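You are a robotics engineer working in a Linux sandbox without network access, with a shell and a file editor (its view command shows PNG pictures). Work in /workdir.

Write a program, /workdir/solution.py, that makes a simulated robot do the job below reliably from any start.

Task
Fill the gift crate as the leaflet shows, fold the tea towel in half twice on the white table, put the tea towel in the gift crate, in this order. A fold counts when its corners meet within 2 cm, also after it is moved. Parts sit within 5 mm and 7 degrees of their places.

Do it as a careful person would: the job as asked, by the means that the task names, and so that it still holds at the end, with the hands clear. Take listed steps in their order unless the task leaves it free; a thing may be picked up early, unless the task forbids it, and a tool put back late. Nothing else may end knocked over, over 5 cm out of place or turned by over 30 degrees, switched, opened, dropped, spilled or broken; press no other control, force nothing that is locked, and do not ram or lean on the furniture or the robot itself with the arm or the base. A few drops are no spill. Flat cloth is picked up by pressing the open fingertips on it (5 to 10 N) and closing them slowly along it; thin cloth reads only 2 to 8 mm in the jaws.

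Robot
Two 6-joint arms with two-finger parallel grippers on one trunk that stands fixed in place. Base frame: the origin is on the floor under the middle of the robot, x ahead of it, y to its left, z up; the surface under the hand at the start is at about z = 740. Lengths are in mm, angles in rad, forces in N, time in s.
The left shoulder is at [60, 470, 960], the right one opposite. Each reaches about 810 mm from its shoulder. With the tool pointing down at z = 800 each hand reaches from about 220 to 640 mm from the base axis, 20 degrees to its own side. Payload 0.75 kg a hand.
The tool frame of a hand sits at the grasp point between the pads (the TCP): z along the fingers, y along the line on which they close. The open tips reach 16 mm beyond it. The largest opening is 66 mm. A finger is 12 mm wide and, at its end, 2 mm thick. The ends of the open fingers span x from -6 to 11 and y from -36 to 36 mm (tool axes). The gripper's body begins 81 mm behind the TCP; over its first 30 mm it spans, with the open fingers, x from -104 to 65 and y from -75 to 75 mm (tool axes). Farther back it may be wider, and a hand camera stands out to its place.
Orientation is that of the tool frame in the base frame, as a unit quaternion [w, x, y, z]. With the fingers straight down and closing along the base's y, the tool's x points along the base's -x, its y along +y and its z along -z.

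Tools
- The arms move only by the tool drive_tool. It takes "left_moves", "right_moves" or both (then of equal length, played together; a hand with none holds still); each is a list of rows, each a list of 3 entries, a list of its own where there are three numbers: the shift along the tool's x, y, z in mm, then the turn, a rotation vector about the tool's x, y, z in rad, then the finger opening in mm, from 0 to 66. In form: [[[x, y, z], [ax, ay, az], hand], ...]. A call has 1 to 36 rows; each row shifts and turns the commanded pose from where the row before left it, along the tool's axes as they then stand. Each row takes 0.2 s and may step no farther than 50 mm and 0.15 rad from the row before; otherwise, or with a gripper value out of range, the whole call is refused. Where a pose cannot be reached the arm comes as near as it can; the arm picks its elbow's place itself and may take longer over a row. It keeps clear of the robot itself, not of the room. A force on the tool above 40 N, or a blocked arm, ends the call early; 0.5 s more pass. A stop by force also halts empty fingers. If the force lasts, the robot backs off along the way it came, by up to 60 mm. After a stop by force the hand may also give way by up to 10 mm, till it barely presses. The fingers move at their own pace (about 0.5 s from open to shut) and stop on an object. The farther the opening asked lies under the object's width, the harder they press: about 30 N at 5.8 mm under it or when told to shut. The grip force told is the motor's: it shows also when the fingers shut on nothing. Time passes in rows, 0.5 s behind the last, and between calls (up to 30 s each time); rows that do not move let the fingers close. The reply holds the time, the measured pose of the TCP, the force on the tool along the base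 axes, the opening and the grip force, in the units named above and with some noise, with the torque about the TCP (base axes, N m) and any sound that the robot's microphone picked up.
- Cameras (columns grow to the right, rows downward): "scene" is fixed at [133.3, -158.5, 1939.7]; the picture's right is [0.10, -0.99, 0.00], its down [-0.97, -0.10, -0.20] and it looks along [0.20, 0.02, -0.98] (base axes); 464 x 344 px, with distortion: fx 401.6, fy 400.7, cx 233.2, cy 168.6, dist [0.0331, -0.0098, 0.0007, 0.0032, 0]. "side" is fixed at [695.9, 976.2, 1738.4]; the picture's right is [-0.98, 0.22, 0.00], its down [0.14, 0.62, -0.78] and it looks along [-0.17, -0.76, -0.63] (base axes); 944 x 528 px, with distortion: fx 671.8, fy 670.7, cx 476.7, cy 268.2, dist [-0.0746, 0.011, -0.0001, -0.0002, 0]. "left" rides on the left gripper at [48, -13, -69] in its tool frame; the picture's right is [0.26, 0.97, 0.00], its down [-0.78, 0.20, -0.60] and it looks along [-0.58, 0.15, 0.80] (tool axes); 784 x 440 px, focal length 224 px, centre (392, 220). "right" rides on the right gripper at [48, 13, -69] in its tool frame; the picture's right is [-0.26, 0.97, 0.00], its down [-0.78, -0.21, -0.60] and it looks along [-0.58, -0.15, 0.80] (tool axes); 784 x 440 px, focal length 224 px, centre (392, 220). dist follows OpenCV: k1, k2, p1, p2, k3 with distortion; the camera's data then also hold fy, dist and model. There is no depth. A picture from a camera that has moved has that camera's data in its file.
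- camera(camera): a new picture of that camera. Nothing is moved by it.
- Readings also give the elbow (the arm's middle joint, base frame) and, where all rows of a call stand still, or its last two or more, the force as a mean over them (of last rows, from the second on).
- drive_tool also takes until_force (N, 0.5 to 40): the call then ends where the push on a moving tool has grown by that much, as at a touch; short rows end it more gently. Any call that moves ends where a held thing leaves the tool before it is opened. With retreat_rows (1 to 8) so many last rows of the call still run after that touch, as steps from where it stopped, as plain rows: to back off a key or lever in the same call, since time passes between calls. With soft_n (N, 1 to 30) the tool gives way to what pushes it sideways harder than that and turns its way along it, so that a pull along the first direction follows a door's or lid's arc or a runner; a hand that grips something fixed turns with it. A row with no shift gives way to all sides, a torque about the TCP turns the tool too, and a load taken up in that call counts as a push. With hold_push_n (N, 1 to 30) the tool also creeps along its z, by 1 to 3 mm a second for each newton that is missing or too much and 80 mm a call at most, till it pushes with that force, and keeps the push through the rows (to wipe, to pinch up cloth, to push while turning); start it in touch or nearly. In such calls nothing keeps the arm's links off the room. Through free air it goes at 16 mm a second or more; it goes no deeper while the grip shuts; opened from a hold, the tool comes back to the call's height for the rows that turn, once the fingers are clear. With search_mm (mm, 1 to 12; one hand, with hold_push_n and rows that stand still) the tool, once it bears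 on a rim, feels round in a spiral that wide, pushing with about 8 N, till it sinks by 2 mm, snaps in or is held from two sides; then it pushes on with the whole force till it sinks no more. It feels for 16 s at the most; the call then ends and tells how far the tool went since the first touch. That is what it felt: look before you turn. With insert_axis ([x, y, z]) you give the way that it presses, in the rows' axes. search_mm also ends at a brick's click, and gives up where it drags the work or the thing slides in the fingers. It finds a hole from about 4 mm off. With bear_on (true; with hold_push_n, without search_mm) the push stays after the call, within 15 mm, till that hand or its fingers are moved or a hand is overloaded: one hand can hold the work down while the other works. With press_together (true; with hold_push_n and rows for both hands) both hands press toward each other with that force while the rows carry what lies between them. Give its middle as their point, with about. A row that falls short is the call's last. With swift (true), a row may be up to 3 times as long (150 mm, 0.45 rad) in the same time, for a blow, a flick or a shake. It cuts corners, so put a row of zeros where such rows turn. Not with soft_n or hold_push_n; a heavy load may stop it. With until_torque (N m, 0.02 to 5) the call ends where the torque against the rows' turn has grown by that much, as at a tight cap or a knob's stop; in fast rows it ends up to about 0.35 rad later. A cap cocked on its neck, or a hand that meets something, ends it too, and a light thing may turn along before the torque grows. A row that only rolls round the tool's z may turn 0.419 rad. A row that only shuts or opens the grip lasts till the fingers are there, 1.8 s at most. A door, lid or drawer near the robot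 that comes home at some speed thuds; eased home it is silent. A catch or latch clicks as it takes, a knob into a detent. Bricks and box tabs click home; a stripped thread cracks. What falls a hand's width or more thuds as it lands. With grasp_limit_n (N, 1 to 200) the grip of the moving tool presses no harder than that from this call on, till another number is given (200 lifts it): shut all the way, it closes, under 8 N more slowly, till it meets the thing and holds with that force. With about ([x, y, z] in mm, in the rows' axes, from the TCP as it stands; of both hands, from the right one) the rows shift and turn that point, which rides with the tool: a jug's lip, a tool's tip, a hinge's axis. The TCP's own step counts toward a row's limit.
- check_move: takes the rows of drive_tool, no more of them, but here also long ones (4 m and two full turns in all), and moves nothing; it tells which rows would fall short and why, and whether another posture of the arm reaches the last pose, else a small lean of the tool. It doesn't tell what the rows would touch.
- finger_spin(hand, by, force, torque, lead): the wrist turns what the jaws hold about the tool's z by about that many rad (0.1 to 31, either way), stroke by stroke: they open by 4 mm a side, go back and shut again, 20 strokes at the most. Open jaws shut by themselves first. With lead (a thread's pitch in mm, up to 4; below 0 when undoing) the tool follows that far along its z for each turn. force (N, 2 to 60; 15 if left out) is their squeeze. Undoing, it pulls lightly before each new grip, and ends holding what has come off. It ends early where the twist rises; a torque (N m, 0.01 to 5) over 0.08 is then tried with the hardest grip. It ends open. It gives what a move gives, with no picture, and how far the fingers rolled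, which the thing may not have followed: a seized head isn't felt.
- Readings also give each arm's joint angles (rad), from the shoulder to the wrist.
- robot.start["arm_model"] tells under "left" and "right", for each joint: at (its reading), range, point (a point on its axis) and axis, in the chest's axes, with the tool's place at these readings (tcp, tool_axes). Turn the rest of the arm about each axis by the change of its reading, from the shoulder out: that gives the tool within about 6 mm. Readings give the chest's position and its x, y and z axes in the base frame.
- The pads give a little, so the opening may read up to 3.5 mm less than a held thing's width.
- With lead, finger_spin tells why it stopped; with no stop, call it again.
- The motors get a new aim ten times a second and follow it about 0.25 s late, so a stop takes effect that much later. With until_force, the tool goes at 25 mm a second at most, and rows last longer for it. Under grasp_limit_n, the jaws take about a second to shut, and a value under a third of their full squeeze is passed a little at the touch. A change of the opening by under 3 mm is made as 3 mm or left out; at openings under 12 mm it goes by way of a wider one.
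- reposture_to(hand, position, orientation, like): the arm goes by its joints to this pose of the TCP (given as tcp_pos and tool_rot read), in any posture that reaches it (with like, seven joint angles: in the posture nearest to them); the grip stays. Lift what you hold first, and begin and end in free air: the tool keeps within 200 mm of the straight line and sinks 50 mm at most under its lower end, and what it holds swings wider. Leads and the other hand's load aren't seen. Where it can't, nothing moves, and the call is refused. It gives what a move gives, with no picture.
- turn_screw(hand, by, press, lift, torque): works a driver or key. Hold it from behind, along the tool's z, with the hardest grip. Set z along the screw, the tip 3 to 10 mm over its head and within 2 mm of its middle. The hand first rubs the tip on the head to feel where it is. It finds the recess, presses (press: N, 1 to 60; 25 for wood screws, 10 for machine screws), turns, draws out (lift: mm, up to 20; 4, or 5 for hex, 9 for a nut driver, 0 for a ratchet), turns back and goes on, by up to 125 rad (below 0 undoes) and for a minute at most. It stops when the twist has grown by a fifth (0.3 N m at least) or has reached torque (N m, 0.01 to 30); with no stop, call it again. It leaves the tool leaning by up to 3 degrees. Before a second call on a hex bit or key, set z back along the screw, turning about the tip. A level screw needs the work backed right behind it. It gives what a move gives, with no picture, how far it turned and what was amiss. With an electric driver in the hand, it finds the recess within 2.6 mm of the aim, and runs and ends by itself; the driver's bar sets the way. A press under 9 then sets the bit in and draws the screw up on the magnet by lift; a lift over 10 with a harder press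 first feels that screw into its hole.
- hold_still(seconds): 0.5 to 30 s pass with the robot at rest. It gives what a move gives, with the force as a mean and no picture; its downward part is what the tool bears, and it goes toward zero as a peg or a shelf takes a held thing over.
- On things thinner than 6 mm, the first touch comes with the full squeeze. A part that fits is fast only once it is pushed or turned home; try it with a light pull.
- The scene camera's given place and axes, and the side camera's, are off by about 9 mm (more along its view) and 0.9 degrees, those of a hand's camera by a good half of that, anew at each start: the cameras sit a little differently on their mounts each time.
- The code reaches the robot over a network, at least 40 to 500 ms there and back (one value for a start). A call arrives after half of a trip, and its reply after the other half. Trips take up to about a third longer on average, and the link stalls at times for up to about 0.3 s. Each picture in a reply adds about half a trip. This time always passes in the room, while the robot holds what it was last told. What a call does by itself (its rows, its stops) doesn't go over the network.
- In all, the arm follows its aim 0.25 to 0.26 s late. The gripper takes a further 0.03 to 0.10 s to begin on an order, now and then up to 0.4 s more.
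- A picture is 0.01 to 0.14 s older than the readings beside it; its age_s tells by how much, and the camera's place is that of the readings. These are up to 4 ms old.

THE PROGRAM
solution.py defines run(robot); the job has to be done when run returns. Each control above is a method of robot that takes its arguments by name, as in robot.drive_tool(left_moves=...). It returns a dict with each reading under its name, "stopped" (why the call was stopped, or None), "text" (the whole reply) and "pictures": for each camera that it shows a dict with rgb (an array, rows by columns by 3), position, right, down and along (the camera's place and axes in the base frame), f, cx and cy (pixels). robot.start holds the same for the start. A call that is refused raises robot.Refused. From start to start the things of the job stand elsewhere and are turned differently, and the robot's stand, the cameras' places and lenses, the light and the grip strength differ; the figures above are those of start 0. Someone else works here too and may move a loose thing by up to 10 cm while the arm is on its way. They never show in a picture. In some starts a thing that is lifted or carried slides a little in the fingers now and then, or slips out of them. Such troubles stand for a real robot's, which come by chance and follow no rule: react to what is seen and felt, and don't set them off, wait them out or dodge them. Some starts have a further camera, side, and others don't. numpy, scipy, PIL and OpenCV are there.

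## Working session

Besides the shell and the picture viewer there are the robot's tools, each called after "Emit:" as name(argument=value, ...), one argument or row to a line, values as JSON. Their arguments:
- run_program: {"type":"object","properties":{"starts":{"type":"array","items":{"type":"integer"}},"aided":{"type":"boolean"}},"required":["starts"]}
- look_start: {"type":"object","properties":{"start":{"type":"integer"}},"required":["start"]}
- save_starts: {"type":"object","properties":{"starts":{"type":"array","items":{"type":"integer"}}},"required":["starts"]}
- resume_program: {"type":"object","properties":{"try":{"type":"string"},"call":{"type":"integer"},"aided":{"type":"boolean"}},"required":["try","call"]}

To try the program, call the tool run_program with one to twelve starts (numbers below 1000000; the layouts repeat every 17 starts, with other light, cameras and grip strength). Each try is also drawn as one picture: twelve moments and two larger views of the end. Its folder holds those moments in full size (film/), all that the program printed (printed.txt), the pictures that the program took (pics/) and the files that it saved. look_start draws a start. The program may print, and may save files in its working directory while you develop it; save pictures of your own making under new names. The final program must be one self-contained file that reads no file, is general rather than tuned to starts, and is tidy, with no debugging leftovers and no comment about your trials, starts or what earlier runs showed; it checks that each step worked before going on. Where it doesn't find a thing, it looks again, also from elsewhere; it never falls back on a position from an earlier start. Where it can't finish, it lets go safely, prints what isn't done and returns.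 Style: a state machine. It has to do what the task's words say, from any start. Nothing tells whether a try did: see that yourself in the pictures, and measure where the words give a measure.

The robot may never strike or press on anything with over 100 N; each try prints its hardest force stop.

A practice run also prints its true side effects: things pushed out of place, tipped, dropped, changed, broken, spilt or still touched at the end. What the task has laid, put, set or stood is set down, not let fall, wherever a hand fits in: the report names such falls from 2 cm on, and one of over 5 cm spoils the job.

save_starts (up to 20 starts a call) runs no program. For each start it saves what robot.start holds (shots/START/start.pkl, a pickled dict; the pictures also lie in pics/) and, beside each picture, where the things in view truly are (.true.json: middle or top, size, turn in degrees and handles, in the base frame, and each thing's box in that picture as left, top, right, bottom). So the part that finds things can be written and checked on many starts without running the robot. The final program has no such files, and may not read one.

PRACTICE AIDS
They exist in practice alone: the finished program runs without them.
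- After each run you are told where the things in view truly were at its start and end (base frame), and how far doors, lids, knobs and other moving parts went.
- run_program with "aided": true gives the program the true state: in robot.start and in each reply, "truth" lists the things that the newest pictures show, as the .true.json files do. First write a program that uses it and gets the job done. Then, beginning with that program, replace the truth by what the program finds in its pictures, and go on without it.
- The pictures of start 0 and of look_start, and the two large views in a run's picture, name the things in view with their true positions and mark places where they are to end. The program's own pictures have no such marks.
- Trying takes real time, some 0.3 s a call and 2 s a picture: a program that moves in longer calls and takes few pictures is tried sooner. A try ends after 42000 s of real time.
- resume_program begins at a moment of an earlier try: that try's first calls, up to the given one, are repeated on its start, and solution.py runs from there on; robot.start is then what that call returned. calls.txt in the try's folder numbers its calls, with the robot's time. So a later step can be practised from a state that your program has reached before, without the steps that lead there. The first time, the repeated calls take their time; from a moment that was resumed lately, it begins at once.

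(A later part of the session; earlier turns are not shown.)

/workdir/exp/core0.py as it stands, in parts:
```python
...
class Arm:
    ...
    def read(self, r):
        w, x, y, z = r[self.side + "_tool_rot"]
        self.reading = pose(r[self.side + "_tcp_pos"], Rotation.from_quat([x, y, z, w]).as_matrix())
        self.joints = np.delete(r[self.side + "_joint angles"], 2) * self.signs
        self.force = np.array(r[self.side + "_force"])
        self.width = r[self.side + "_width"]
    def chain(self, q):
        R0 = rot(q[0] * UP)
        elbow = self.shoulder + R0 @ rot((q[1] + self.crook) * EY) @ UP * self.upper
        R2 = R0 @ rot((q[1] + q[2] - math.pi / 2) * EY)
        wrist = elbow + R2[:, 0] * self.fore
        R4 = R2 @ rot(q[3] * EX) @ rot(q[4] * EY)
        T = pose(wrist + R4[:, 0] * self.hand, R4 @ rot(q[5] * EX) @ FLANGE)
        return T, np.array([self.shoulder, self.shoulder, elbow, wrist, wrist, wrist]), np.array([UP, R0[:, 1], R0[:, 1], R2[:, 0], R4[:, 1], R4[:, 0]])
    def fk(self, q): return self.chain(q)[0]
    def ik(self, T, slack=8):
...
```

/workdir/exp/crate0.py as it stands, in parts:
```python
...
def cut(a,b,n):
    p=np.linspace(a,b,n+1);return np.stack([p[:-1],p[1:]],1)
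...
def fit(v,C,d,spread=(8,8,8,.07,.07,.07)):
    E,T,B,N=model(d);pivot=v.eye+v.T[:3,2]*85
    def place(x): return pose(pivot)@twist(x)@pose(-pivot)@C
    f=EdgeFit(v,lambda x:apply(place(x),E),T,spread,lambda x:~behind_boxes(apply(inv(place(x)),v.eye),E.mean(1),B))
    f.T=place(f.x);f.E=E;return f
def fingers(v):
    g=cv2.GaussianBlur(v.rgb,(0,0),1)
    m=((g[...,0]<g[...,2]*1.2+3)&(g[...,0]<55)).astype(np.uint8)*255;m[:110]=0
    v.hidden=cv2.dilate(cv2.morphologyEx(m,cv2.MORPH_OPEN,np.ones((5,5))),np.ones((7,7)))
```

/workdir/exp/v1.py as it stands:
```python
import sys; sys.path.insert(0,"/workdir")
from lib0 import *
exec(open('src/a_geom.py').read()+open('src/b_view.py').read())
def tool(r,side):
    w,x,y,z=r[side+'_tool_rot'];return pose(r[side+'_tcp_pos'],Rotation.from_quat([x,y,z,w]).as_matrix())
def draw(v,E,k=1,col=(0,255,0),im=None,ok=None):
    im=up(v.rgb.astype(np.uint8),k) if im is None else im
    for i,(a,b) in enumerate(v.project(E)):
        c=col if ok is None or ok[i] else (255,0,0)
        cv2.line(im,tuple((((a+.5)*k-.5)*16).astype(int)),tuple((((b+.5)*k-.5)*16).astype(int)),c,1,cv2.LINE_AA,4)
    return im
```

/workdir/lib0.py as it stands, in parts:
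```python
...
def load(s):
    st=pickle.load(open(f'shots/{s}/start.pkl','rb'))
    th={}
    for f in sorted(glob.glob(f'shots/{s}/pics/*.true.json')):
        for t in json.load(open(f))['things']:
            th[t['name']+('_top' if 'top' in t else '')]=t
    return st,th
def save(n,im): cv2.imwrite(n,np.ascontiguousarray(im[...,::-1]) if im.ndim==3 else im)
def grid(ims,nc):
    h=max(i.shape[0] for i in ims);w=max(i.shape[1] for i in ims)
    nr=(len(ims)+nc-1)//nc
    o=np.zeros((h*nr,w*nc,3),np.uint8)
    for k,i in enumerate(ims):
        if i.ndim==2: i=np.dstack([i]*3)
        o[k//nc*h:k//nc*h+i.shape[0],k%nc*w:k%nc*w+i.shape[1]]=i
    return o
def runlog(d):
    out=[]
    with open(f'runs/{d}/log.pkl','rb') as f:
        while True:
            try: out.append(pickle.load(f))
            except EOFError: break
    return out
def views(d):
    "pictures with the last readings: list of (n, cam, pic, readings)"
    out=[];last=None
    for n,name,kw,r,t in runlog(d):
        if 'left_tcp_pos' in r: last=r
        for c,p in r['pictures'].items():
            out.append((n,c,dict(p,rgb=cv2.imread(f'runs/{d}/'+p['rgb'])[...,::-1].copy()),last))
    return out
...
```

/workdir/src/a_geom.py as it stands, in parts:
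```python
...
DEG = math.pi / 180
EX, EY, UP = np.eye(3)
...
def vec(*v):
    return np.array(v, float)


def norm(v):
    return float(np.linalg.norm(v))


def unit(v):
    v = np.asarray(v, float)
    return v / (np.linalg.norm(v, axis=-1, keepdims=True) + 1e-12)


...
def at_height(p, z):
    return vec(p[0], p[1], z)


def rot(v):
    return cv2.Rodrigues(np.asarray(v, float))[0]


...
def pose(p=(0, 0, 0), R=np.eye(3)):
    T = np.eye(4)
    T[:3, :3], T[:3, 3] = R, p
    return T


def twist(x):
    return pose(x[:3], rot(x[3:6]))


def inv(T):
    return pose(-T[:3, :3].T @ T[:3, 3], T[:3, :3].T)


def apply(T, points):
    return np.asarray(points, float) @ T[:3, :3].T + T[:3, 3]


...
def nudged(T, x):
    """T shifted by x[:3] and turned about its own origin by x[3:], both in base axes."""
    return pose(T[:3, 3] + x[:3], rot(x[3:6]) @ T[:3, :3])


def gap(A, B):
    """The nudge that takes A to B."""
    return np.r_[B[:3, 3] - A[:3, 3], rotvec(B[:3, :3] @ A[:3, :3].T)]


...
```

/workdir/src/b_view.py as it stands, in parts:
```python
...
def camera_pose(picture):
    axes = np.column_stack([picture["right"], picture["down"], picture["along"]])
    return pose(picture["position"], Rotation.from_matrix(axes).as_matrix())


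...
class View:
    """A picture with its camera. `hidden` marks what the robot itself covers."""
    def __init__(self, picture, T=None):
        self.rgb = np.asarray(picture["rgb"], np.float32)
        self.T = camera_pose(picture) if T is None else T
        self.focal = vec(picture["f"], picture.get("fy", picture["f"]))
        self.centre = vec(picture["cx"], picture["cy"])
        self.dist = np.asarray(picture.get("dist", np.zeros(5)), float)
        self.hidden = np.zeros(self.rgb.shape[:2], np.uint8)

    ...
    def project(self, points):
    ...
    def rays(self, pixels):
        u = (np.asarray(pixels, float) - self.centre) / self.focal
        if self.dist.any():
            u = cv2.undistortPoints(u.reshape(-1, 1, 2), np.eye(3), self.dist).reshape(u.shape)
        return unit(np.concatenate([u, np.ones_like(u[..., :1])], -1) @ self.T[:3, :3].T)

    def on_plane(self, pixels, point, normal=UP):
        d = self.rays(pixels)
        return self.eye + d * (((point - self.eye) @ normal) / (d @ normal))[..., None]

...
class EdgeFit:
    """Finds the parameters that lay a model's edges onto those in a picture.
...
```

```bash
cd /workdir && sed -i 's/self.centre = vec(picture\["cx"\], picture\["cy"\])/self.centre = vec(picture["cx"], picture["cy"]) - 0.5/' src/b_view.py && cat >> exp/crate0.py <<'E'
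D1=dict(o=133,a=125,h=40,p0=-95,pitch=54.5,pt=3.2,ph=28,py=75,ry=68,rg=7,rw=5,rd=7,rh=38,sx=-108,s1=86.5,s2=115.5,sh=34,sr=9,sb=4.1,sd=1)
E
cat > tmp/t.py <<'E'
exec(open('exp/crate0.py').read()+open('exp/core0.py').read())
F={(s,n):T for s,n,cam,T,sh,_ in pickle.load(open('tmp/fits2.pkl','rb'))}
data={}
for s in (5,7,11,12,15,16):
    st,th=load(s);c=th['gift crate'];C=pose(at_height(c['centre'],740),rot(c['yaw']*DEG*UP))
    for n,cam,p,r in views(f'003_start{s}'):
        if (s,n) in F:
            v=View(p);fingers(v);f=fit(v,F[s,n],D1,(5,5,5,.03,.03,.03))
            if f.count<70 or f.share<.85:continue
            a=Arm(cam,st);a.read(r)
            data.setdefault((s,cam),[]).append((n,a.joints,a.reading,v.T,C@inv(f.T)@v.T,a.force))
pickle.dump(data,open('tmp/cal.pkl','wb'))
for k in [(5,'right'),(5,'left'),(16,'right')]:
    print(k)
    for n,q,T,Tc,Tt,_ in data[k]:
        g=gap(T,Tt@inv(Tc)@T);print(n,q,g[:3].round(1),(g[3:]/DEG).round(1),(T[:3,:3].T@g[3:]/DEG).round(1))
E
python3 tmp/t.py
```

```text
(5, 'right')
3 [ 0.67  0.42  1.6   0.01  1.1  -0.3 ] [-6.7  3.7  3.8] [ 1.6 -0.9  0.4] [-0.1 -1.8 -0.4]
5 [ 0.67  0.43  1.59  0.01  1.09 -0.3 ] [-6.7  3.6  3.9] [ 1.6 -0.9  0.4] [-0.2 -1.9 -0.4]
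10 [0.75 0.22 1.7  0.11 1.01 1.15] [-4.5  8.9  6.9] [ 1.7 -0.5  0.5] [-1.7  0.4 -0.4]
12 [ 0.84 -0.01  2.03 -0.12  1.01  1.25] [-6.4 11.1  4.6] [1.6 0.1 0.6] [-1.5  0.6 -0.4]
14 [ 1.02  0.03  1.92 -0.19  1.04  0.84] [-10.1   8.4   3.9] [1.6 0.1 0.7] [-1.7 -0.3 -0.4]
16 [ 0.87 -0.09  2.06 -0.2   0.95  0.64] [-9.   7.5  4.1] [ 1.5 -0.1  0.7] [-1.5 -0.6 -0.3]
18 [ 0.86 -0.1   2.08 -0.2   0.95  0.63] [-8.9  7.4  4. ] [ 1.5 -0.2  0.7] [-1.5 -0.6 -0.3]
23 [ 0.78  0.06  2.29 -0.41  0.44  0.96] [-8.2  8.   3.5] [ 1.4 -0.2  0.5] [-1.4 -0.4  0.1]
25 [ 1.11 -0.38  2.53 -0.8   0.64  0.14] [-10.3   1.7   1.1] [1.3 0.4 0.8] [-0.5 -1.5  0.2]
27 [ 1.21 -0.22  2.53 -0.95  0.62  1.25] [-13.2   5.6   0.2] [1.  1.1 0.6] [-1.6  0.1  0.2]
29 [ 0.76 -0.41  2.54  0.07  0.4   1.44] [-4.2  7.5  9.1] [ 1.3 -0.7  0.3] [-1.5  0.4  0. ]
31 [ 0.76 -0.42  2.55  0.09  0.41  1.43] [-4.2  7.5  9.2] [ 1.3 -0.7  0.3] [-1.5  0.5  0. ]
36 [ 0.66 -0.01  2.14 -0.01  0.91  0.65] [-6.3  8.1  4.8] [ 1.4 -0.6  0.4] [-1.4 -0.6 -0.3]
38 [ 0.73 -0.54  2.71 -0.52  0.62 -0.36] [-8.1  2.2  1.9] [ 1.4 -0.5  0.7] [ 0.3 -1.6  0.1]
40 [ 0.7  -0.01  1.99  0.    1.11  0.41] [-7.1  6.9  4.6] [ 1.6 -0.6  0.6] [-1.4 -1.  -0.5]
42 [ 0.59 -0.17  2.3   0.37  0.59  1.05] [-2.2  6.4  8.6] [ 1.1 -1.1 -0. ] [-1.5 -0.1 -0.2]
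44 [ 0.59 -0.18  2.31  0.36  0.58  1.07] [-2.2  6.4  8.2] [ 1.1 -1.  -0. ] [-1.5 -0.  -0.1]
49 [ 0.82 -0.45  2.51 -0.23  0.81  0.1 ] [-8.9  4.9  2.9] [ 1.5 -0.5  0.6] [-0.7 -1.5 -0.2]
51 [-0.01 -0.49  2.67  0.49  0.79 -0.9 ] [-3.9 -1.5  3.4] [-0.3 -1.8 -0.2] [ 1.2 -1.4 -0.5]
53 [ 0.41 -0.19  2.19 -0.05  0.93 -0.74] [-6.1  1.4  3.5] [ 1.  -1.5  0.4] [ 0.9 -1.5 -0.3]
57 [ 0.84  0.59  1.24 -0.01  1.32 -0.11] [-8.2  4.5  3.4] [ 1.8 -0.8  0.6] [-0.4 -2.  -0.6]
(5, 'left')
69 [-1.11  0.6   0.99  0.07  1.33 -0.87] [-6.5  2.5  4.7] [-2.   3.1  1.3] [ 2.4  2.2 -2.1]
71 [-1.11  0.61  0.98  0.07  1.34 -0.87] [-6.1  2.6  4.7] [-2.   3.2  1.3] [ 2.3  2.4 -2.1]
78 [-1.1   0.3   1.62 -0.26  0.79 -0.62] [-1.3  3.5  8.8] [-1.7  3.   2.7] [ 2.   0.7 -3.9]
80 [-1.04  0.7   0.95 -0.29  0.95 -1.11] [-0.6  4.3  9.4] [-2.2  3.2  1.6] [ 1.7  2.  -3.3]
82 [-0.99  0.6   1.2  -0.29  1.05 -0.41] [-0.4  3.7  9.7] [-2.2  3.   2.2] [ 2.9  0.7 -3.1]
84 [-0.99  0.59  1.22 -0.29  1.05 -0.41] [-0.7  3.7  9.9] [-2.2  3.   2.2] [ 2.9  0.7 -3.1]
89 [-1.02  0.67  1.26 -0.1   0.8   0.56] [3.3 7.5 6.4] [-2.2  2.9  2.7] [ 1.6 -1.6 -3.9]
97 [-0.83  0.58  1.25 -0.01  1.31  0.11] [-2.6  3.5  6.5] [-2.8  2.5  2.3] [ 3.6 -0.8 -2.3]
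(16, 'right')
3 [ 0.51  0.24  1.87  0.02  0.99 -0.3 ] [2.6 4.2 3.3] [ 3.4 -1.4 -5.3] [-1.2 -3.4  5.4]
5 [ 0.51  0.26  1.87  0.02  0.99 -0.3 ] [2.7 4.3 3.4] [ 3.4 -1.4 -5.4] [-1.2 -3.4  5.4]
10 [0.6  0.01 1.98 0.11 0.93 1.15] [-0.7  1.3  4.9] [ 3.8 -0.2 -5.1] [-3.2  0.8  5.4]
12 [ 0.66 -0.22  2.25 -0.12  1.    1.25] [-3.7  3.9  3.1] [ 4.2 -0.4 -4.6] [-3.1  1.4  5.2]
14 [ 0.89 -0.21  2.18 -0.2   1.02  0.89] [-4.6  4.5  3.1] [ 4.4  0.6 -4.3] [-3.4  0.3  5.2]
16 [ 0.69 -0.32  2.28 -0.19  0.96  0.63] [-2.8  4.1  4. ] [ 4.6 -0.2 -4.2] [-3.2 -0.8  5.3]
18 [ 0.68 -0.33  2.29 -0.18  0.95  0.61] [-2.7  3.5  3.6] [ 4.7 -0.3 -4.2] [-3.2 -1.   5.3]
23 [ 0.96 -0.69  2.72 -0.69  0.74  0.01] [-8.1  6.9  3.1] [ 5.4  1.9 -2.8] [-1.8 -2.2  5.7]
25 [ 0.48 -0.21  2.21  0.01  1.09  0.36] [0.2 3.1 3. ] [ 3.7 -1.3 -4.8] [-3.3 -1.8  4.9]
27 [ 0.32 -0.38  2.48  0.42  0.64  0.92] [ 0.4 -3.8  5.1] [ 3.3 -0.7 -5.7] [-3.1 -0.8  5.7]
29 [ 0.74 -0.29  2.21 -0.2   0.98  1.84] [-7.2  4.7  2.2] [ 4.6  0.3 -4.1] [-1.7  2.8  5.3]
31 [ 0.74 -0.27  2.2  -0.22  1.    1.85] [-7.4  4.4  2. ] [ 4.6  0.2 -4.1] [-1.6  2.7  5.3]
36 [ 0.77 -0.12  2.3   0.15  0.64  1.6 ] [-2.4  1.9  4.6] [ 3.8  0.5 -5.5] [-2.7  1.5  5.9]
40 [ 0.47 -0.15  2.08  0.02  1.19  0.39] [0.1 3.1 3.1] [ 3.6 -1.2 -4.7] [-3.4 -1.6  4.7]
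42 [0.61 0.06 1.99 0.02 1.2  0.97] [-2.   4.1  1.8] [ 3.2 -0.9 -5.1] [-3.6  0.7  4.8]
44 [0.61 0.07 1.98 0.02 1.2  0.97] [-1.8  4.   1.9] [ 3.1 -0.9 -5.1] [-3.6  0.7  4.8]
49 [ 1.02 -0.1   2.22 -0.11  0.78  1.89] [-6.7  3.4  4.4] [ 4.3  1.5 -4.8] [-1.8  2.7  5.7]
51 [ 1.02 -0.33  2.37 -0.34  0.8   1.49] [-7.4  2.3  3.4] [ 4.8  1.8 -4. ] [-2.6  1.8  5.7]
53 [0.76 0.07 2.08 0.01 1.01 0.99] [-2.   2.6  3.6] [ 3.6 -0.3 -5.2] [-3.6  0.6  5.1]
```

```bash
cd /workdir && cat > tmp/t.py <<'E'
exec(open('exp/crate0.py').read()+open('exp/core0.py').read())
data=pickle.load(open('tmp/cal.pkl','rb'))
def loads(a,q):
    T,P,A=a.chain(q);tip=T[:3,3]
    ms=[((P[1]+P[2])/2,0.8,1),((P[2]+P[3])/2,0.7,2),(P[3]*.5+tip*.5,0.8,5)]
    return np.array([sum(m*A[j]@np.cross(c-P[j],-UP) for c,m,k in ms if j<=k) for j in range(6)])*9.81e-3
for mode in ('off+sag','+base','+scale'):
  print(mode)
  for s in (5,7,11,12,15,16):
    st,th=load(s);c=at_height(th['gift crate']['centre'],740)
    arms={k:Arm(k,st) for k in('right','left')}
    Ld={(k,n):loads(arms[k],q) for k in arms for n,q,*_ in data[s,k]}
    sig=np.r_[[4*DEG]*6,[.2*DEG,.2*DEG,1*DEG,1*DEG],[3]*3,[.3*DEG]*3,[10 if mode!='off+sag' else .01]*3,[1*DEG if mode!='off+sag' else 1e-5]*2,[.01 if mode=='+scale' else 1e-6]*6];N=len(sig)
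    def res(x,prior=True):
        r=[];W=pose(c)@pose((x[0]*.4,x[1]*.4,0),rot(x[2]*.3*DEG*UP))@pose(-c)
        for i,k in enumerate(arms):
            y=x[3+N*i:3+N*(i+1)]*sig;a=arms[k]
            for n,q,T,Tc,Tt,_ in data[s,k]:
                B=pose(a.shoulder)@twist(np.r_[y[16:21],0])@pose(-a.shoulder)
                P=B@a.fk(q+y[:6]+np.r_[0,y[6:10],0]*Ld[k,n]+y[21:27]*q)@inv(a.fk(q))@T@twist(np.r_[y[10:16]])
                g=gap(P,W@Tt@inv(Tc)@T);r+=list(g/[.5,.5,.5,.15*DEG,.15*DEG,.15*DEG])
        return np.r_[r,x] if prior else np.reshape(r,(-1,6))*[.5,.5,.5,.15,.15,.15]
    x=least_squares(res,np.zeros(3+2*N),max_nfev=5).x
    print(s,'rms',res(x,False).std(0))
    if mode!='+scale':
      for i in range(2):
        y=x[3+N*i:3+N*(i+1)]*sig;print('   ',(y[:6]/DEG).round(1),y[6:10]/DEG,y[10:13].round(1),(y[13:16]/DEG).round(1),*((y[16:19].round(1),y[19:21]/DEG) if mode=='+base' else ()))
E
python3 tmp/t.py
```

```text
off+sag
5 rms [0.35 0.59 0.49 0.11 0.11 0.04]
    [ 0.3 -0.6  0.   1.  -1.6 -0.9] [0.06 0.04 0.75 0.52] [ 4.6  3.2 -3.2] [0.2 0.3 0. ]
    [ 1.4 -0.7  0.2 -3.9 -0.1 -0.1] [ 0.06 -0.02  0.17 -0.2 ] [ 4.7  0.7 -5.2] [-0.1 -0.1  0. ]
7 rms [0.47 0.66 0.34 0.16 0.14 0.12]
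    [-1.2  0.4 -0.6  2.7  2.1 -0.5] [-0.02 -0.01 -0.47 -0.21] [ 4.2 -1.1 -0.9] [-0.1  0.1  0. ]
    [ 0.1  0.8 -0.9  1.5  2.6 -0.4] [-0.02 -0.1  -0.08  1.3 ] [ 2.8  0.6 -3.3] [-0.3 -0.2 -0. ]
11 rms [0.33 0.41 0.34 0.09 0.11 0.05]
    [-1.6 -0.6  0.7  3.7 -0.  -2.4] [ 0.03 -0.02 -0.48 -0.3 ] [ 0.4  3.5 -7. ] [-0.4 -0.  -0. ]
    [ 1.  -0.5  0.6 -2.   0.8 -2.2] [ 0.06 -0.12 -0.15  0.01] [ 4.1 -3.6 -6.8] [ 0.6  0.3 -0. ]
12 rms [0.44 0.36 0.36 0.11 0.09 0.08]
    [ 0.6  0.3 -0.5 -1.6  1.1 -0. ] [-0.02  0.    0.11  0.09] [ 0.1  1.5 -4. ] [-0.1  0.3 -0. ]
    [-0.   0.2 -0.1  0.4  0.3  3.1] [ 0.   -0.07  0.08 -0.11] [ 2.9 -1.1  1.1] [-0.3  0.2  0. ]
15 rms [0.63 0.72 0.92 0.13 0.21 0.12]
    [-0.1 -0.4  0.1  0.6 -0.4 -3.6] [0.03 0.06 0.97 0.04] [-5.8 -2.4 -0.3] [ 0.2 -0.2 -0. ]
    [ 0.5  0.1 -1.  -0.2  1.6  1.8] [-0.01  0.19  0.31  0.53] [ 0.4 -8.5 -3.6] [ 0.7 -0.1  0. ]
16 rms [0.47 0.57 0.52 0.14 0.13 0.07]
    [-0.5 -1.   1.3  2.8 -3.   3.1] [ 0.09 -0.11  0.5  -0.11] [-1.1 -3.6 -4. ] [ 0.2 -0.1  0. ]
    [-0.6 -0.9  0.6  1.2 -1.8  3. ] [ 0.05  0.05  0.2  -0.64] [0.6 1.3 3.7] [0.1 0.5 0. ]
+base
5 rms [0.26 0.24 0.34 0.06 0.08 0.04]
    [-0.1 -0.2 -0.4  0.9 -1.5 -1.1] [0.   0.02 0.4  0.24] [ 4.1  3.1 -1.6] [ 0.3  0.2 -0. ] [-6.3 -0.7  0.6] [0.08 0.34]
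    [ 1.   1.5 -0.5 -4.2 -0.3 -0.2] [-0.   -0.08  0.23 -0.1 ] [ 3.4  0.4 -2.8] [-0.1  0.  -0. ] [-0.6  6.5  6.4] [-0.4  -0.77]
7 rms [0.25 0.4  0.31 0.12 0.09 0.05]
    [-0.7  0.4  0.5  2.7  1.6 -0.1] [ 0.   -0.11  0.31  0.23] [ 5.  -0.5  0.5] [-0.2  0.   0. ] [ 6.7 -2.8  3.8] [ 0.12 -0.26]
    [-0.3  0.1  0.   1.6  1.9 -1. ] [0.   0.01 0.34 0.27] [ 3.6 -0.4 -1.6] [-0.2 -0.2 -0. ] [ 6.5 -1.6  5.6] [0.21 0.04]
11 rms [0.22 0.28 0.23 0.05 0.07 0.03]
    [-1.   0.1  0.6  3.7 -0.3 -2.2] [-0.   -0.01 -0.02  0.13] [ 0.2  3.9 -4.2] [-0.3  0.  -0. ] [ 1.8 -5.4  3.3] [ 0.21 -0.29]
    [ 0.5  0.   0.3 -2.2  0.8 -3.1] [ 0.05 -0.07  0.03 -0.12] [ 3.6 -4.4 -4.1] [ 0.7  0.3 -0. ] [3.  3.5 3.2] [ 0.01 -0.56]
12 rms [0.22 0.17 0.28 0.04 0.05 0.03]
    [ 0.5 -0.5  0.  -1.6  0.9 -0.2] [ 0.01 -0.04 -0.45  0.1 ] [ 0.4  1.2 -4.3] [-0.   0.2 -0. ] [2.2 1.3 0.9] [-0.24  0.56]
    [-0.   1.1  0.1 -0.  -0.2  3. ] [-0.01 -0.1   0.3   0.2 ] [ 2.9 -0.6  2.8] [-0.2  0.2  0. ] [-0.5  1.2  6. ] [-0.04 -0.58]
15 rms [0.52 0.63 0.75 0.1  0.17 0.13]
    [ 0.1  0.2 -0.   0.6 -0.6 -3.4] [-0.02  0.03  1.01  0.58] [-6.3 -2.2  2.9] [ 0.2 -0.2 -0. ] [-0.6 -4.8  4.1] [-0.02  0.03]
    [ 0.3 -1.5 -0.2  0.3  1.7  1.5] [ 0.05  0.09 -0.02  0.33] [ 0.6 -8.8 -3. ] [ 0.5 -0.2  0. ] [ 2.5 -2.4  0. ] [0.3  0.87]
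16 rms [0.3  0.43 0.39 0.08 0.11 0.07]
    [-0.9 -0.5  0.1  2.7 -2.9  2.8] [0.01 0.04 0.23 0.19] [-1.8 -3.2 -0.8] [ 0.1 -0.1  0. ] [-7.5 -0.7  2.2] [-0.06  0.32]
    [-0.3 -1.4  0.6  1.  -1.5  3.4] [ 0.05  0.02 -0.06 -0.41] [0.4 1.7 2.7] [0.1 0.5 0. ] [-3.6 -1.9 -3. ] [0.28 0.01]
+scale
5 rms [0.24 0.23 0.3  0.06 0.07 0.05]
7 rms [0.24 0.39 0.31 0.12 0.09 0.05]
11 rms [0.22 0.28 0.23 0.05 0.07 0.03]
12 rms [0.2  0.17 0.29 0.04 0.04 0.04]
15 rms [0.5  0.61 0.7  0.09 0.15 0.13]
16 rms [0.3  0.41 0.38 0.08 0.09 0.08]
```

```bash
cd /workdir
cat > tmp/t.py <<'E'
exec(open('exp/crate0.py').read())
V={n:(p,r) for n,c,p,r in views('003_start15')}
p,r=V[57];v=View(p);v.T=twist(vec(-6.3,-2.2,2.9,.2*DEG,-.2*DEG,0))@inv(tool(r,'right'))@v.T
def tri(name,obs):
    A=0;b=0
    for w,s,u in obs:
        d=v.rays(vec(*u))*(1,s,1);o=v.eye*(1,s,1)-EY*w/2;M=np.eye(3)-np.outer(d,d);A=A+M;b=b+M@o
    X=np.linalg.solve(A,b);print(name,X.round(1),[round(norm(v.project((X+EY*w/2)*(1,s,1))-u),1) for w,s,u in obs])
tri('tip+',[(66,-1,(312,185)),(44,-1,(336,179)),(20,-1,(362,171)),(0,-1,(386,165)),(66,1,(476,142)),(44,1,(445,150)),(20,1,(414,157))])
tri('tip-',[(66,-1,(320,200)),(44,-1,(343,196)),(20,-1,(369,190)),(66,1,(474,166)),(44,1,(446,172))])
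tri('wintip',[(66,-1,(299,223)),(44,-1,(327,218)),(20,-1,(358,210)),(66,1,(497,178)),(44,1,(463,186))])
tri('wincorner',[(66,-1,(247,428)),(44,-1,(288,426)),(20,-1,(337,423)),(0,-1,(384,420)),(66,1,(637,402)),(44,1,(574,405))])
tri('winkink',[(66,-1,(195,317)),(44,-1,(244,308)),(20,-1,(303,297)),(44,1,(549,262))])
tri('kink',[(66,-1,(180,272)),(44,-1,(227,263)),(20,-1,(285,251)),(0,-1,(345,238)),(66,1,(620,181)),(44,1,(541,196))])
tri('base_in',[(66,-1,(43,400)),(44,-1,(110,395)),(20,-1,(192,385)),(0,-1,(277,372)),(44,1,(702,328)),(20,1,(538,347)),(0,1,(414,360))])
tri('base_out',[(20,-1,(68,396)),(0,-1,(137,388)),(0,1,(640,337))])
tri('heel',[(66,-1,(275,413)),(44,-1,(311,411)),(20,-1,(353,408)),(66,1,(603,403)),(44,1,(556,400))])
for u in [(25,360),(35,325),(60,297),(100,282),(150,275),(265,437),(20,437)]: print(u,v.on_plane(vec(*u),-EY*35,EY).round(1))
g=lambda n:(255*(V[n][0]['rgb']/255.)**0.5).astype(np.uint8)
save('tmp/a.png',grid([up(g(57)[120:],2),up(g(61)[120:],2)],1))
E
python3 tmp/t.py
```

```text
tip+ [ 6.1  1.1 20.2] [1.2, 1.4, 0.4, 1.3, 3.0, 0.7, 1.1]
tip- [-2.2  0.5 18.6] [1.4, 0.1, 0.2, 1.0, 0.4]
wintip [0.2 2.8 0.7] [0.5, 1.2, 1.2, 1.1, 0.8]
wincorner [-19.5   7.7 -53.3] [0.6, 0.6, 1.5, 5.5, 3.5, 6.6]
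winkink [  9.2   5.9 -41.2] [2.7, 1.0, 6.2, 6.6]
kink [ 18.9   4.5 -37.7] [2.5, 1.3, 1.7, 9.5, 7.8, 12.3]
base_in [ 18.3   7.8 -57.2] [0.2, 2.3, 1.1, 6.7, 7.3, 6.6, 3.5]
base_out [ 18.5  25.8 -57.2] [2.2, 3.5, 2.8]
heel [-29.    8.  -49.4] [4.1, 3.5, 3.5, 10.1, 6.9]
(25, 360) [ 25.2 -35.  -55.8]
(35, 325) [ 27.4 -35.  -52.9]
(60, 297) [ 28.2 -35.  -49.7]
(100, 282) [ 26.7 -35.  -46.4]
(150, 275) [ 22.9 -35.  -42.1]
(265, 437) [-19.8 -35.  -55. ]
(20, 437) [ 19.8 -35.  -61.1]
```

View /workdir/tmp/a.png

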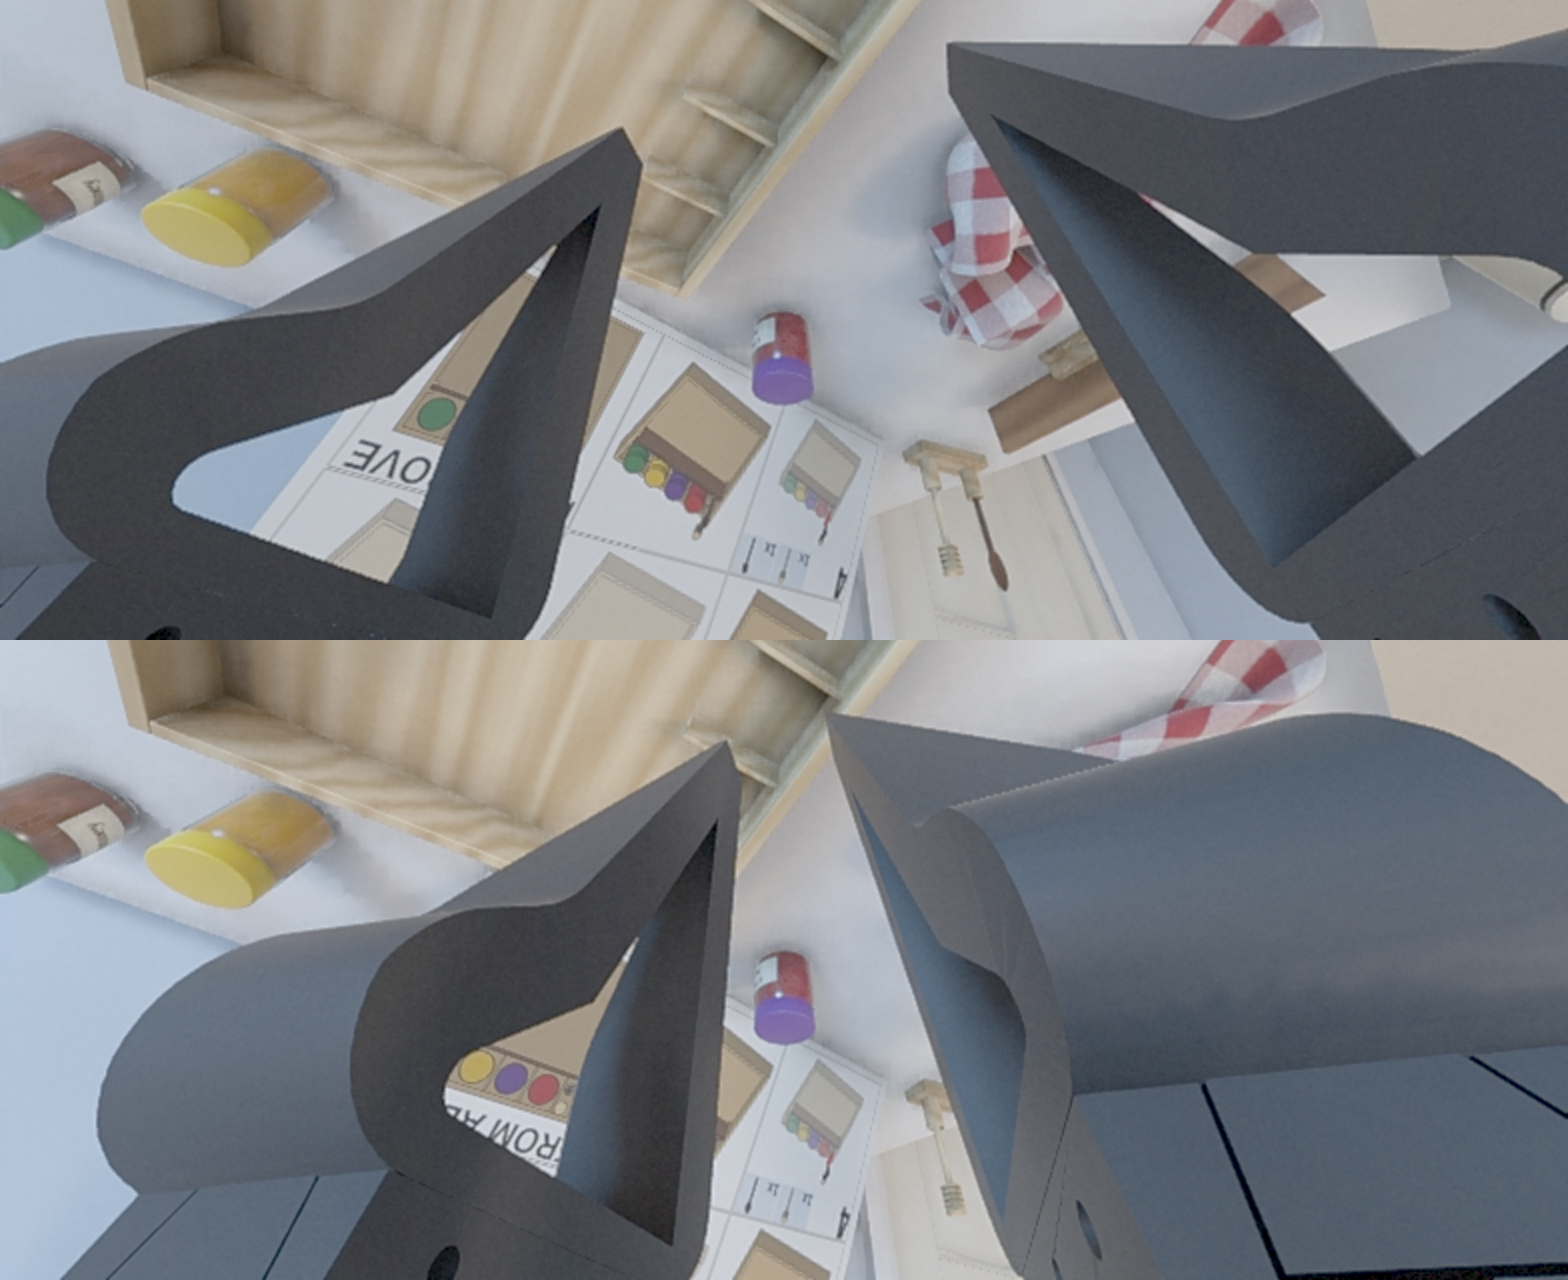

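```bash
cd /workdir && cat > tmp/t.py <<'E'
exec(open('exp/crate0.py').read())
def nominal(side):
    s=1 if side=='right' else -1
    return camera_pose(dict(position=(48,13*s,-69),right=(-.2565*s,.9665,0),down=(-.776,-.206*s,-.596),along=(-.576,-.153*s,.803)))
G=[]
for s in range(20):
    st,_=load(s)
    for side in('left','right'):
        l=[(st['pictures'][side],66)]
        if s in (5,7,11,12,15,16):
            vs=[(p,r[side+'_width']) for n,c,p,r in views(f'003_start{s}') if c==side]
            l+=[x for x in vs if 10<x[1]<60]+vs[3:12:4]
        G.append([s,side,l,nominal(side)])
L=np.array([[(-2.2,.5,18.6),(-27,8,-47)],[(6.1,1.1,20.2),(-2.2,.5,18.6)],[(14,13,-15),(6.1,1.5,20.2)],[(4,4,-16),(9.2,5.9,-41.2)],[(12,7.7,-54),(0,7.7,-53.5)]])
L=np.array([L,L]);cnt=[10,2,6,4,4]
def edges(L,w):
    E=[]
    for i,s in enumerate((-1,1)):
        e=np.concatenate([cut(a*.95+b*.05,a*.05+b*.95,n) for (a,b),n in zip(L[i],cnt)]);e=(e+EY*w/2)*(1,s,1)
        E.append(e if s<0 else e[:,::-1])
    return np.concatenate(E)
K={(5,'right'):(4.1,3.1,-1.6),(5,'left'):(3.4,.4,-2.8),(7,'right'):(5,-.5,.5),(7,'left'):(3.6,-.4,-1.6),(11,'right'):(.2,3.9,-4.2),(11,'left'):(3.6,-4.4,-4.1),(12,'right'):(.4,1.2,-4.3),(12,'left'):(2.9,-.6,2.8),(15,'right'):(-6.3,-2.2,2.9),(15,'left'):(.6,-8.8,-3),(16,'right'):(-1.8,-3.2,-.8),(16,'left'):(.4,1.7,2.7)}
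sig=vec(3.5,3.5,3.5,.35*DEG,.35*DEG,.35*DEG)
for it in range(12):
    H=np.eye(60)*.3;g=np.zeros(60);sh=[];ims=[];ms=[]
    for e in G:
        A=[];B=[];R=[];M0=e[3];N=nominal(e[1]);first=True
        for p,w in e[2]:
            v=View(p,M0);E=edges(L,w)
            f=EdgeFit(v,lambda x:apply(M0@inv(nudged(M0,x)),E),LIGHTER,sig*(1 if first and it<6 else .25),contrast=.1)
            if first and it<6:
                M0=nudged(M0,f.x);v.T=M0;f=EdgeFit(v,lambda x:apply(M0@inv(nudged(M0,x)),E),LIGHTER,sig*.25,contrast=.1)
            first=False;v.T=nudged(M0,f.x);sh.append(f.share);ms+=list(f.miss[f.matched])
            P=v.project(E[f.used]);left=unit((P[:,1]-P[:,0])[:,::-1]*(1,-1));wt=1/(1+(f.miss/(3 if it<6 else 1))**2)*2
            B.append(np.array([((v.project(edges(L+d.reshape(L.shape),w)[f.used])-P).mean(1)*left).sum(1)/.01 for d in np.eye(60)*.01]).T*wt[:,None])
            A.append(f.slope/f.spread*wt[:,None]);R.append((f.miss+f.slope@(f.x/f.spread))*wt)
            if e[0]==15 and it==11:ims.append(draw(v,E[f.used],ok=f.matched))
        A=np.vstack(A+[np.diag(1/sig)]);B=np.vstack(B+[np.zeros((6,60))]);R=np.concatenate(R+[-gap(N,M0)/sig])
        Ap=np.linalg.pinv(A);Bq=B-A@(Ap@B);H+=Bq.T@Bq;g+=Bq.T@R;e[3]=M0;e[4:]=[Ap,B,R]
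    st=np.linalg.solve(H,g);L=L+st.reshape(L.shape)
    for e in G:e[3]=nudged(e[3],e[4]@(e[6]-e[5]@st))
    print(round(np.mean(sh),2),round(np.min(sh),2),np.std(ms).round(2),end='|')
print();print(L.reshape(2,5,6))
X=np.array([gap(nominal(e[1]),e[3]) for e in G])/[1,1,1,DEG,DEG,DEG];print(X.mean(0),X.std(0))
print(np.array([x[:3]-K[e[0],e[1]] for e,x in zip(G,X) if (e[0],e[1]) in K]).T)
pickle.dump((L,{(e[0],e[1]):e[3] for e in G}),open('tmp/fing.pkl','wb'))
save('tmp/a.png',up(grid(ims[:3]+ims[6:9],3),.7))
E
python3 tmp/t.py
```

```text
0.59 0.31 0.33|0.68 0.44 0.26|0.74 0.52 0.2|0.75 0.52 0.18|0.75 0.5 0.15|0.75 0.48 0.14|0.75 0.48 0.16|0.75 0.48 0.16|0.75 0.48 0.15|0.75 0.48 0.15|0.75 0.48 0.15|0.75 0.48 0.15|
[[[ -0.91   0.17  18.06 -24.73   6.67 -48.01]
  [  7.41   0.27  17.86  -1.11   0.1   17.56]
  [ 15.15  15.65 -13.61   8.12   1.04  20.71]
  [  6.87   1.63 -15.62  11.39   4.75 -40.87]
  [ 12.17   5.77 -51.24   0.18   6.18 -50.7 ]]

 [[ -0.86  -0.17  18.01 -24.85   6.57 -47.98]
  [  8.25  -0.    18.12  -0.6   -0.17  17.72]
  [ 15.28  15.29 -13.75   8.22   0.71  20.56]
  [  6.98   1.4  -15.59  11.75   3.99 -40.89]
  [ 12.07   6.04 -50.68   0.07   6.28 -50.74]]]
[-0.01 -0.06  0.    0.09 -0.    0.04] [3.41 2.89 2.8  0.3  0.3  0.3 ]
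[[-0.02 -0.3   0.45 -0.11 -0.43  0.13 -0.28  0.12 -0.06  0.99  0.48  0.22]
 [ 0.1   0.36 -0.31 -0.35  1.2  -0.14 -0.21  0.05  0.92  0.69  0.55 -0.35]
 [ 0.59  0.7  -0.26  0.66  1.06  0.52  0.77  1.2   3.7   0.01  1.03  1.01]]
```

```bash
cd /workdir && cat > tmp/t.py <<'E'
exec(open('exp/crate0.py').read()+open('exp/core0.py').read())
def loads(a,q):
    T,P,A=a.chain(q);tip=T[:3,3]
    ms=[((P[1]+P[2])/2,0.8,1),((P[2]+P[3])/2,0.7,2),(P[3]*.5+tip*.5,0.8,5)]
    return np.array([sum(m*A[j]@np.cross(c-P[j],-UP) for c,m,k in ms if j<=k) for j in range(6)])*9.81e-3
for s in (5,11,16):
  for side in('right','left'):
    st,_=load(s);M=np.array([gap(inv(tool(st,side))@camera_pose(st['pictures'][side]),inv(tool(r,side))@camera_pose(p)) for n,c,p,r in views(f'003_start{s}') if c==side])/[1,1,1,DEG,DEG,DEG]
    a=Arm(side,st);q0=a.ik(a.command,0);l0=loads(a,q0);rows=[];prev=q0;qr0=q0
    for n,name,kw,r,t in runlog(f'003_start{s}'):
        if name!='drive_tool' or side+'_moves' not in kw:continue
        for d,w,_ in kw[side+'_moves']:a.command=a.command@twist(np.r_[d,w])
        a.read(r);q=a.ik(a.command,0);qr=a.ik(a.reading,0)
        if q is None or qr is None:continue
        rows.append((qr-q,loads(a,q)-l0,q-prev,qr-qr0));prev=q;qr0=qr
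    e,l,d,m=np.array(rows).transpose(1,0,2)
    print(s,side,'mount',M.mean(0),M.std(0))
    for j in range(6):
        k=abs(d[:,j])>.04;A=np.c_[np.ones(k.sum()),l[k,j],np.sign(d[k,j]),d[k,j]];c=np.linalg.lstsq(A,e[k,j]/DEG,rcond=1e-4)[0];print('  ',j,c,np.std(A@c-e[k,j]/DEG).round(3),end='')
    print()
    if s==11 and side=='right':
        for x in zip(e,d,m):
            if abs(x[1]).max()<.03:print('     err',x[0]/DEG,'dcmd',x[1]/DEG,'moved',x[2]/DEG)
E
python3 tmp/t.py
```

```text
5 right mount [-0.08  0.15 -0.12  0.02 -0.04 -0.01] [0.45 0.62 0.28 0.12 0.1  0.18]
   0 [ 0.02 -0.   -0.12  0.12] 0.194   1 [ 0.25  0.17 -0.54 -0.52] 0.207   2 [ 0.09 -0.17 -0.66  0.18] 0.217   3 [ 0.   -2.17 -0.14 -0.52] 0.509   4 [ 0.07 -0.58 -0.23 -0.29] 0.295   5 [ 0.    0.   -0.2  -0.08] 0.479
5 left mount [ 0.81 -0.06 -0.46  0.04  0.07  0.01] [0.83 0.7  0.41 0.08 0.11 0.18]
   0 [ 0.03 -0.   -0.14  0.65] 0.144   1 [ 0.26  0.24 -0.92 -0.08] 0.175   2 [ 0.01 -1.02 -0.32 -0.37] 0.39   3 [ 0.19  1.85 -0.3   0.08] 0.293   4 [-0.14  1.65 -0.33 -0.3 ] 0.283   5 [-0.04  0.   -0.15  0.15] 0.339
11 right mount [ 0.11 -0.46  0.49 -0.1  -0.16 -0.03] [0.59 0.46 0.37 0.14 0.11 0.18]
   0 [ 0.25  0.   -0.28 -0.08] 0.336   1 [ 0.23  0.14 -0.26 -1.16] 0.261   2 [ 0.09  0.06 -0.56 -0.17] 0.187   3 [-0.39 -0.93 -0.09 -0.96] 0.418   4 [ 0.43 -1.97 -0.05 -1.18] 0.307   5 [ 0.35 -0.   -0.35 -0.04] 0.584
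     err [-0.23  0.05 -0.15  0.04  0.58 -0.22] dcmd [-0.  0. -0. -0.  0. -0.] moved [-0.36  0.72 -0.07  0.19 -0.43 -0.96]
     err [-0.05  1.34 -0.8  -0.09  0.56 -0.2 ] dcmd [-0.01 -1.16  0.71  0.35 -0.48  0.12] moved [-0.08 -0.99  0.65  0.62 -0.41  0.03]
     err [-0.06  1.2  -0.8  -0.18  0.68 -0.07] dcmd [ 0.06 -0.18  0.08 -0.26 -0.08  0.08] moved [ 0.04 -0.33  0.07 -0.35  0.04  0.21]
     err [ 0.06  1.03 -0.76 -0.33  0.59  0.21] dcmd [ 0.02  0.15  0.01  0.09 -0.12 -0.13] moved [ 0.14 -0.02  0.05 -0.06 -0.2   0.15]
     err [ 0.39  0.22  0.38 -0.64  0.55  0.91] dcmd [ 0.  0. -0. -0.  0.  0.] moved [ 0.45  0.78 -0.3  -0.55  0.78  0.99]
     err [ 0.24 -0.42  0.8  -0.46 -0.65  0.43] dcmd [-0.15  0.31 -0.79  0.27  0.6  -0.37] moved [-0.07  0.2  -0.78  0.09  0.55 -0.32]
     err [ 0.23 -0.32  0.4  -0.56 -0.2   0.41] dcmd [-0.09  0.11 -0.01  0.19  0.05 -0.05] moved [-0.09  0.21 -0.4   0.09  0.5  -0.07]
     err [ 0.23 -0.2  -0.04 -0.66  0.28  0.39] dcmd [ 0.   -0.1   0.4   0.1  -0.45  0.01] moved [-0.    0.02 -0.04  0.    0.02 -0.01]
     err [ 0.05  0.08  0.08 -0.58  0.2   0.67] dcmd [-0.  0.  0. -0. -0. -0.] moved [ 0.49 -0.76  0.46  0.12  0.79 -0.27]
     err [ 0.58 -0.57  0.77 -0.65 -0.55  0.86] dcmd [-0.53  0.49 -0.83  1.01  0.63 -0.61] moved [-0.51  0.4  -0.89  1.39  0.69 -0.4 ]
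     err [ 0.62 -0.55  0.64 -0.38 -0.45  0.74] dcmd [-0.04  0.08  0.06 -0.36 -0.08 -0.25] moved [ 0.01  0.1  -0.08 -0.08  0.02 -0.37]
     err [ 0.31 -0.53  0.55 -0.05 -0.4   0.23] dcmd [-0.05 -0.02  0.14 -0.27 -0.1   0.12] moved [-0.37  0.01  0.06  0.06 -0.05 -0.39]
     err [ 0.07  0.33 -0.03 -0.09  0.43  0.21] dcmd [ 0.  0. -0. -0.  0.  0.] moved [ 0.32  0.7  -0.64  0.27  0.85  0.9 ]
     err [ 0.34  0.23 -0.09 -0.36 -0.11  0.44] dcmd [-0.37 -0.3   0.44  0.52 -0.45 -0.17] moved [-0.39 -0.36  0.79  0.67 -1.01  0.12]
     err [ 0.18  0.18  0.13 -0.08  0.35  0.58] dcmd [ 0.02  0.06 -0.35 -0.17  0.56 -0.27] moved [-0.14  0.01 -0.13  0.11  1.01 -0.13]
     err [ 0.05  0.03  0.43 -0.37  0.35  0.5 ] dcmd [ 0.16  0.06 -0.22 -0.26 -0.46 -0.16] moved [ 0.03 -0.09  0.08 -0.55 -0.45 -0.24]
     err [ 0.04 -0.77  0.37 -0.04  0.29 -0.24] dcmd [0. 0. 0. 0. 0. 0.] moved [-0.36  0.25 -0.45 -0.15  0.13  0.19]
     err [ 0.05 -0.41 -0.11 -0.25  0.86  0.23] dcmd [0. 0. 0. 0. 0. 0.] moved [ 0.01  0.36 -0.48 -0.2   0.57  0.47]
     err [ 0.05 -0.38 -0.16 -0.25  0.88  0.23] dcmd [0. 0. 0. 0. 0. 0.] moved [-0.    0.03 -0.05  0.    0.02 -0.  ]
     err [ 0.03 -0.46 -0.03 -0.18  0.68  0.19] dcmd [0. 0. 0. 0. 0. 0.] moved [-0.03 -0.08  0.14  0.07 -0.21 -0.04]
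11 left mount [-0.11  0.49  0.27  0.   -0.04 -0.02] [0.76 0.3  0.28 0.08 0.12 0.14]
   0 [-0.03  0.   -0.11  0.12] 0.3   1 [ 0.13  0.24 -1.04 -0.08] 0.423   2 [ 0.26  4.24 -0.54 -0.24] 0.36   3 [ 0.61  1.    0.19 -0.86] 0.443   4 [-0.37 -0.25 -0.   -0.59] 0.624   5 [ 0.02 -0.    0.25 -0.82] 0.427
16 right mount [-0.13 -0.16  0.13  0.03 -0.05 -0.08] [0.46 0.46 0.23 0.08 0.15 0.12]
   0 [ 0.14 -0.   -0.22  0.46] 0.222   1 [ 0.12  0.15 -0.72 -0.03] 0.238   2 [ 0.04 -0.11 -0.57  0.16] 0.27   3 [ 0.11 -2.24 -0.39 -0.12] 0.444   4 [-0.02  0.85 -0.29  0.04] 0.283   5 [ 0.21  0.   -0.39  0.07] 0.405
16 left mount [ 0.52 -0.36 -0.29  0.09 -0.11  0.03] [0.46 0.54 0.31 0.07 0.08 0.12]
   0 [-0.03  0.   -0.04  0.44] 0.13   1 [ 0.26  0.27 -0.7  -0.65] 0.16   2 [ 0.62 -2.27 -0.47 -0.44] 0.222   3 [-0.1   1.97 -0.2  -0.2 ] 0.449   4 [-0.22  0.8  -0.45  0.14] 0.242   5 [-0.03  0.   -0.22  0.  ] 0.348
```

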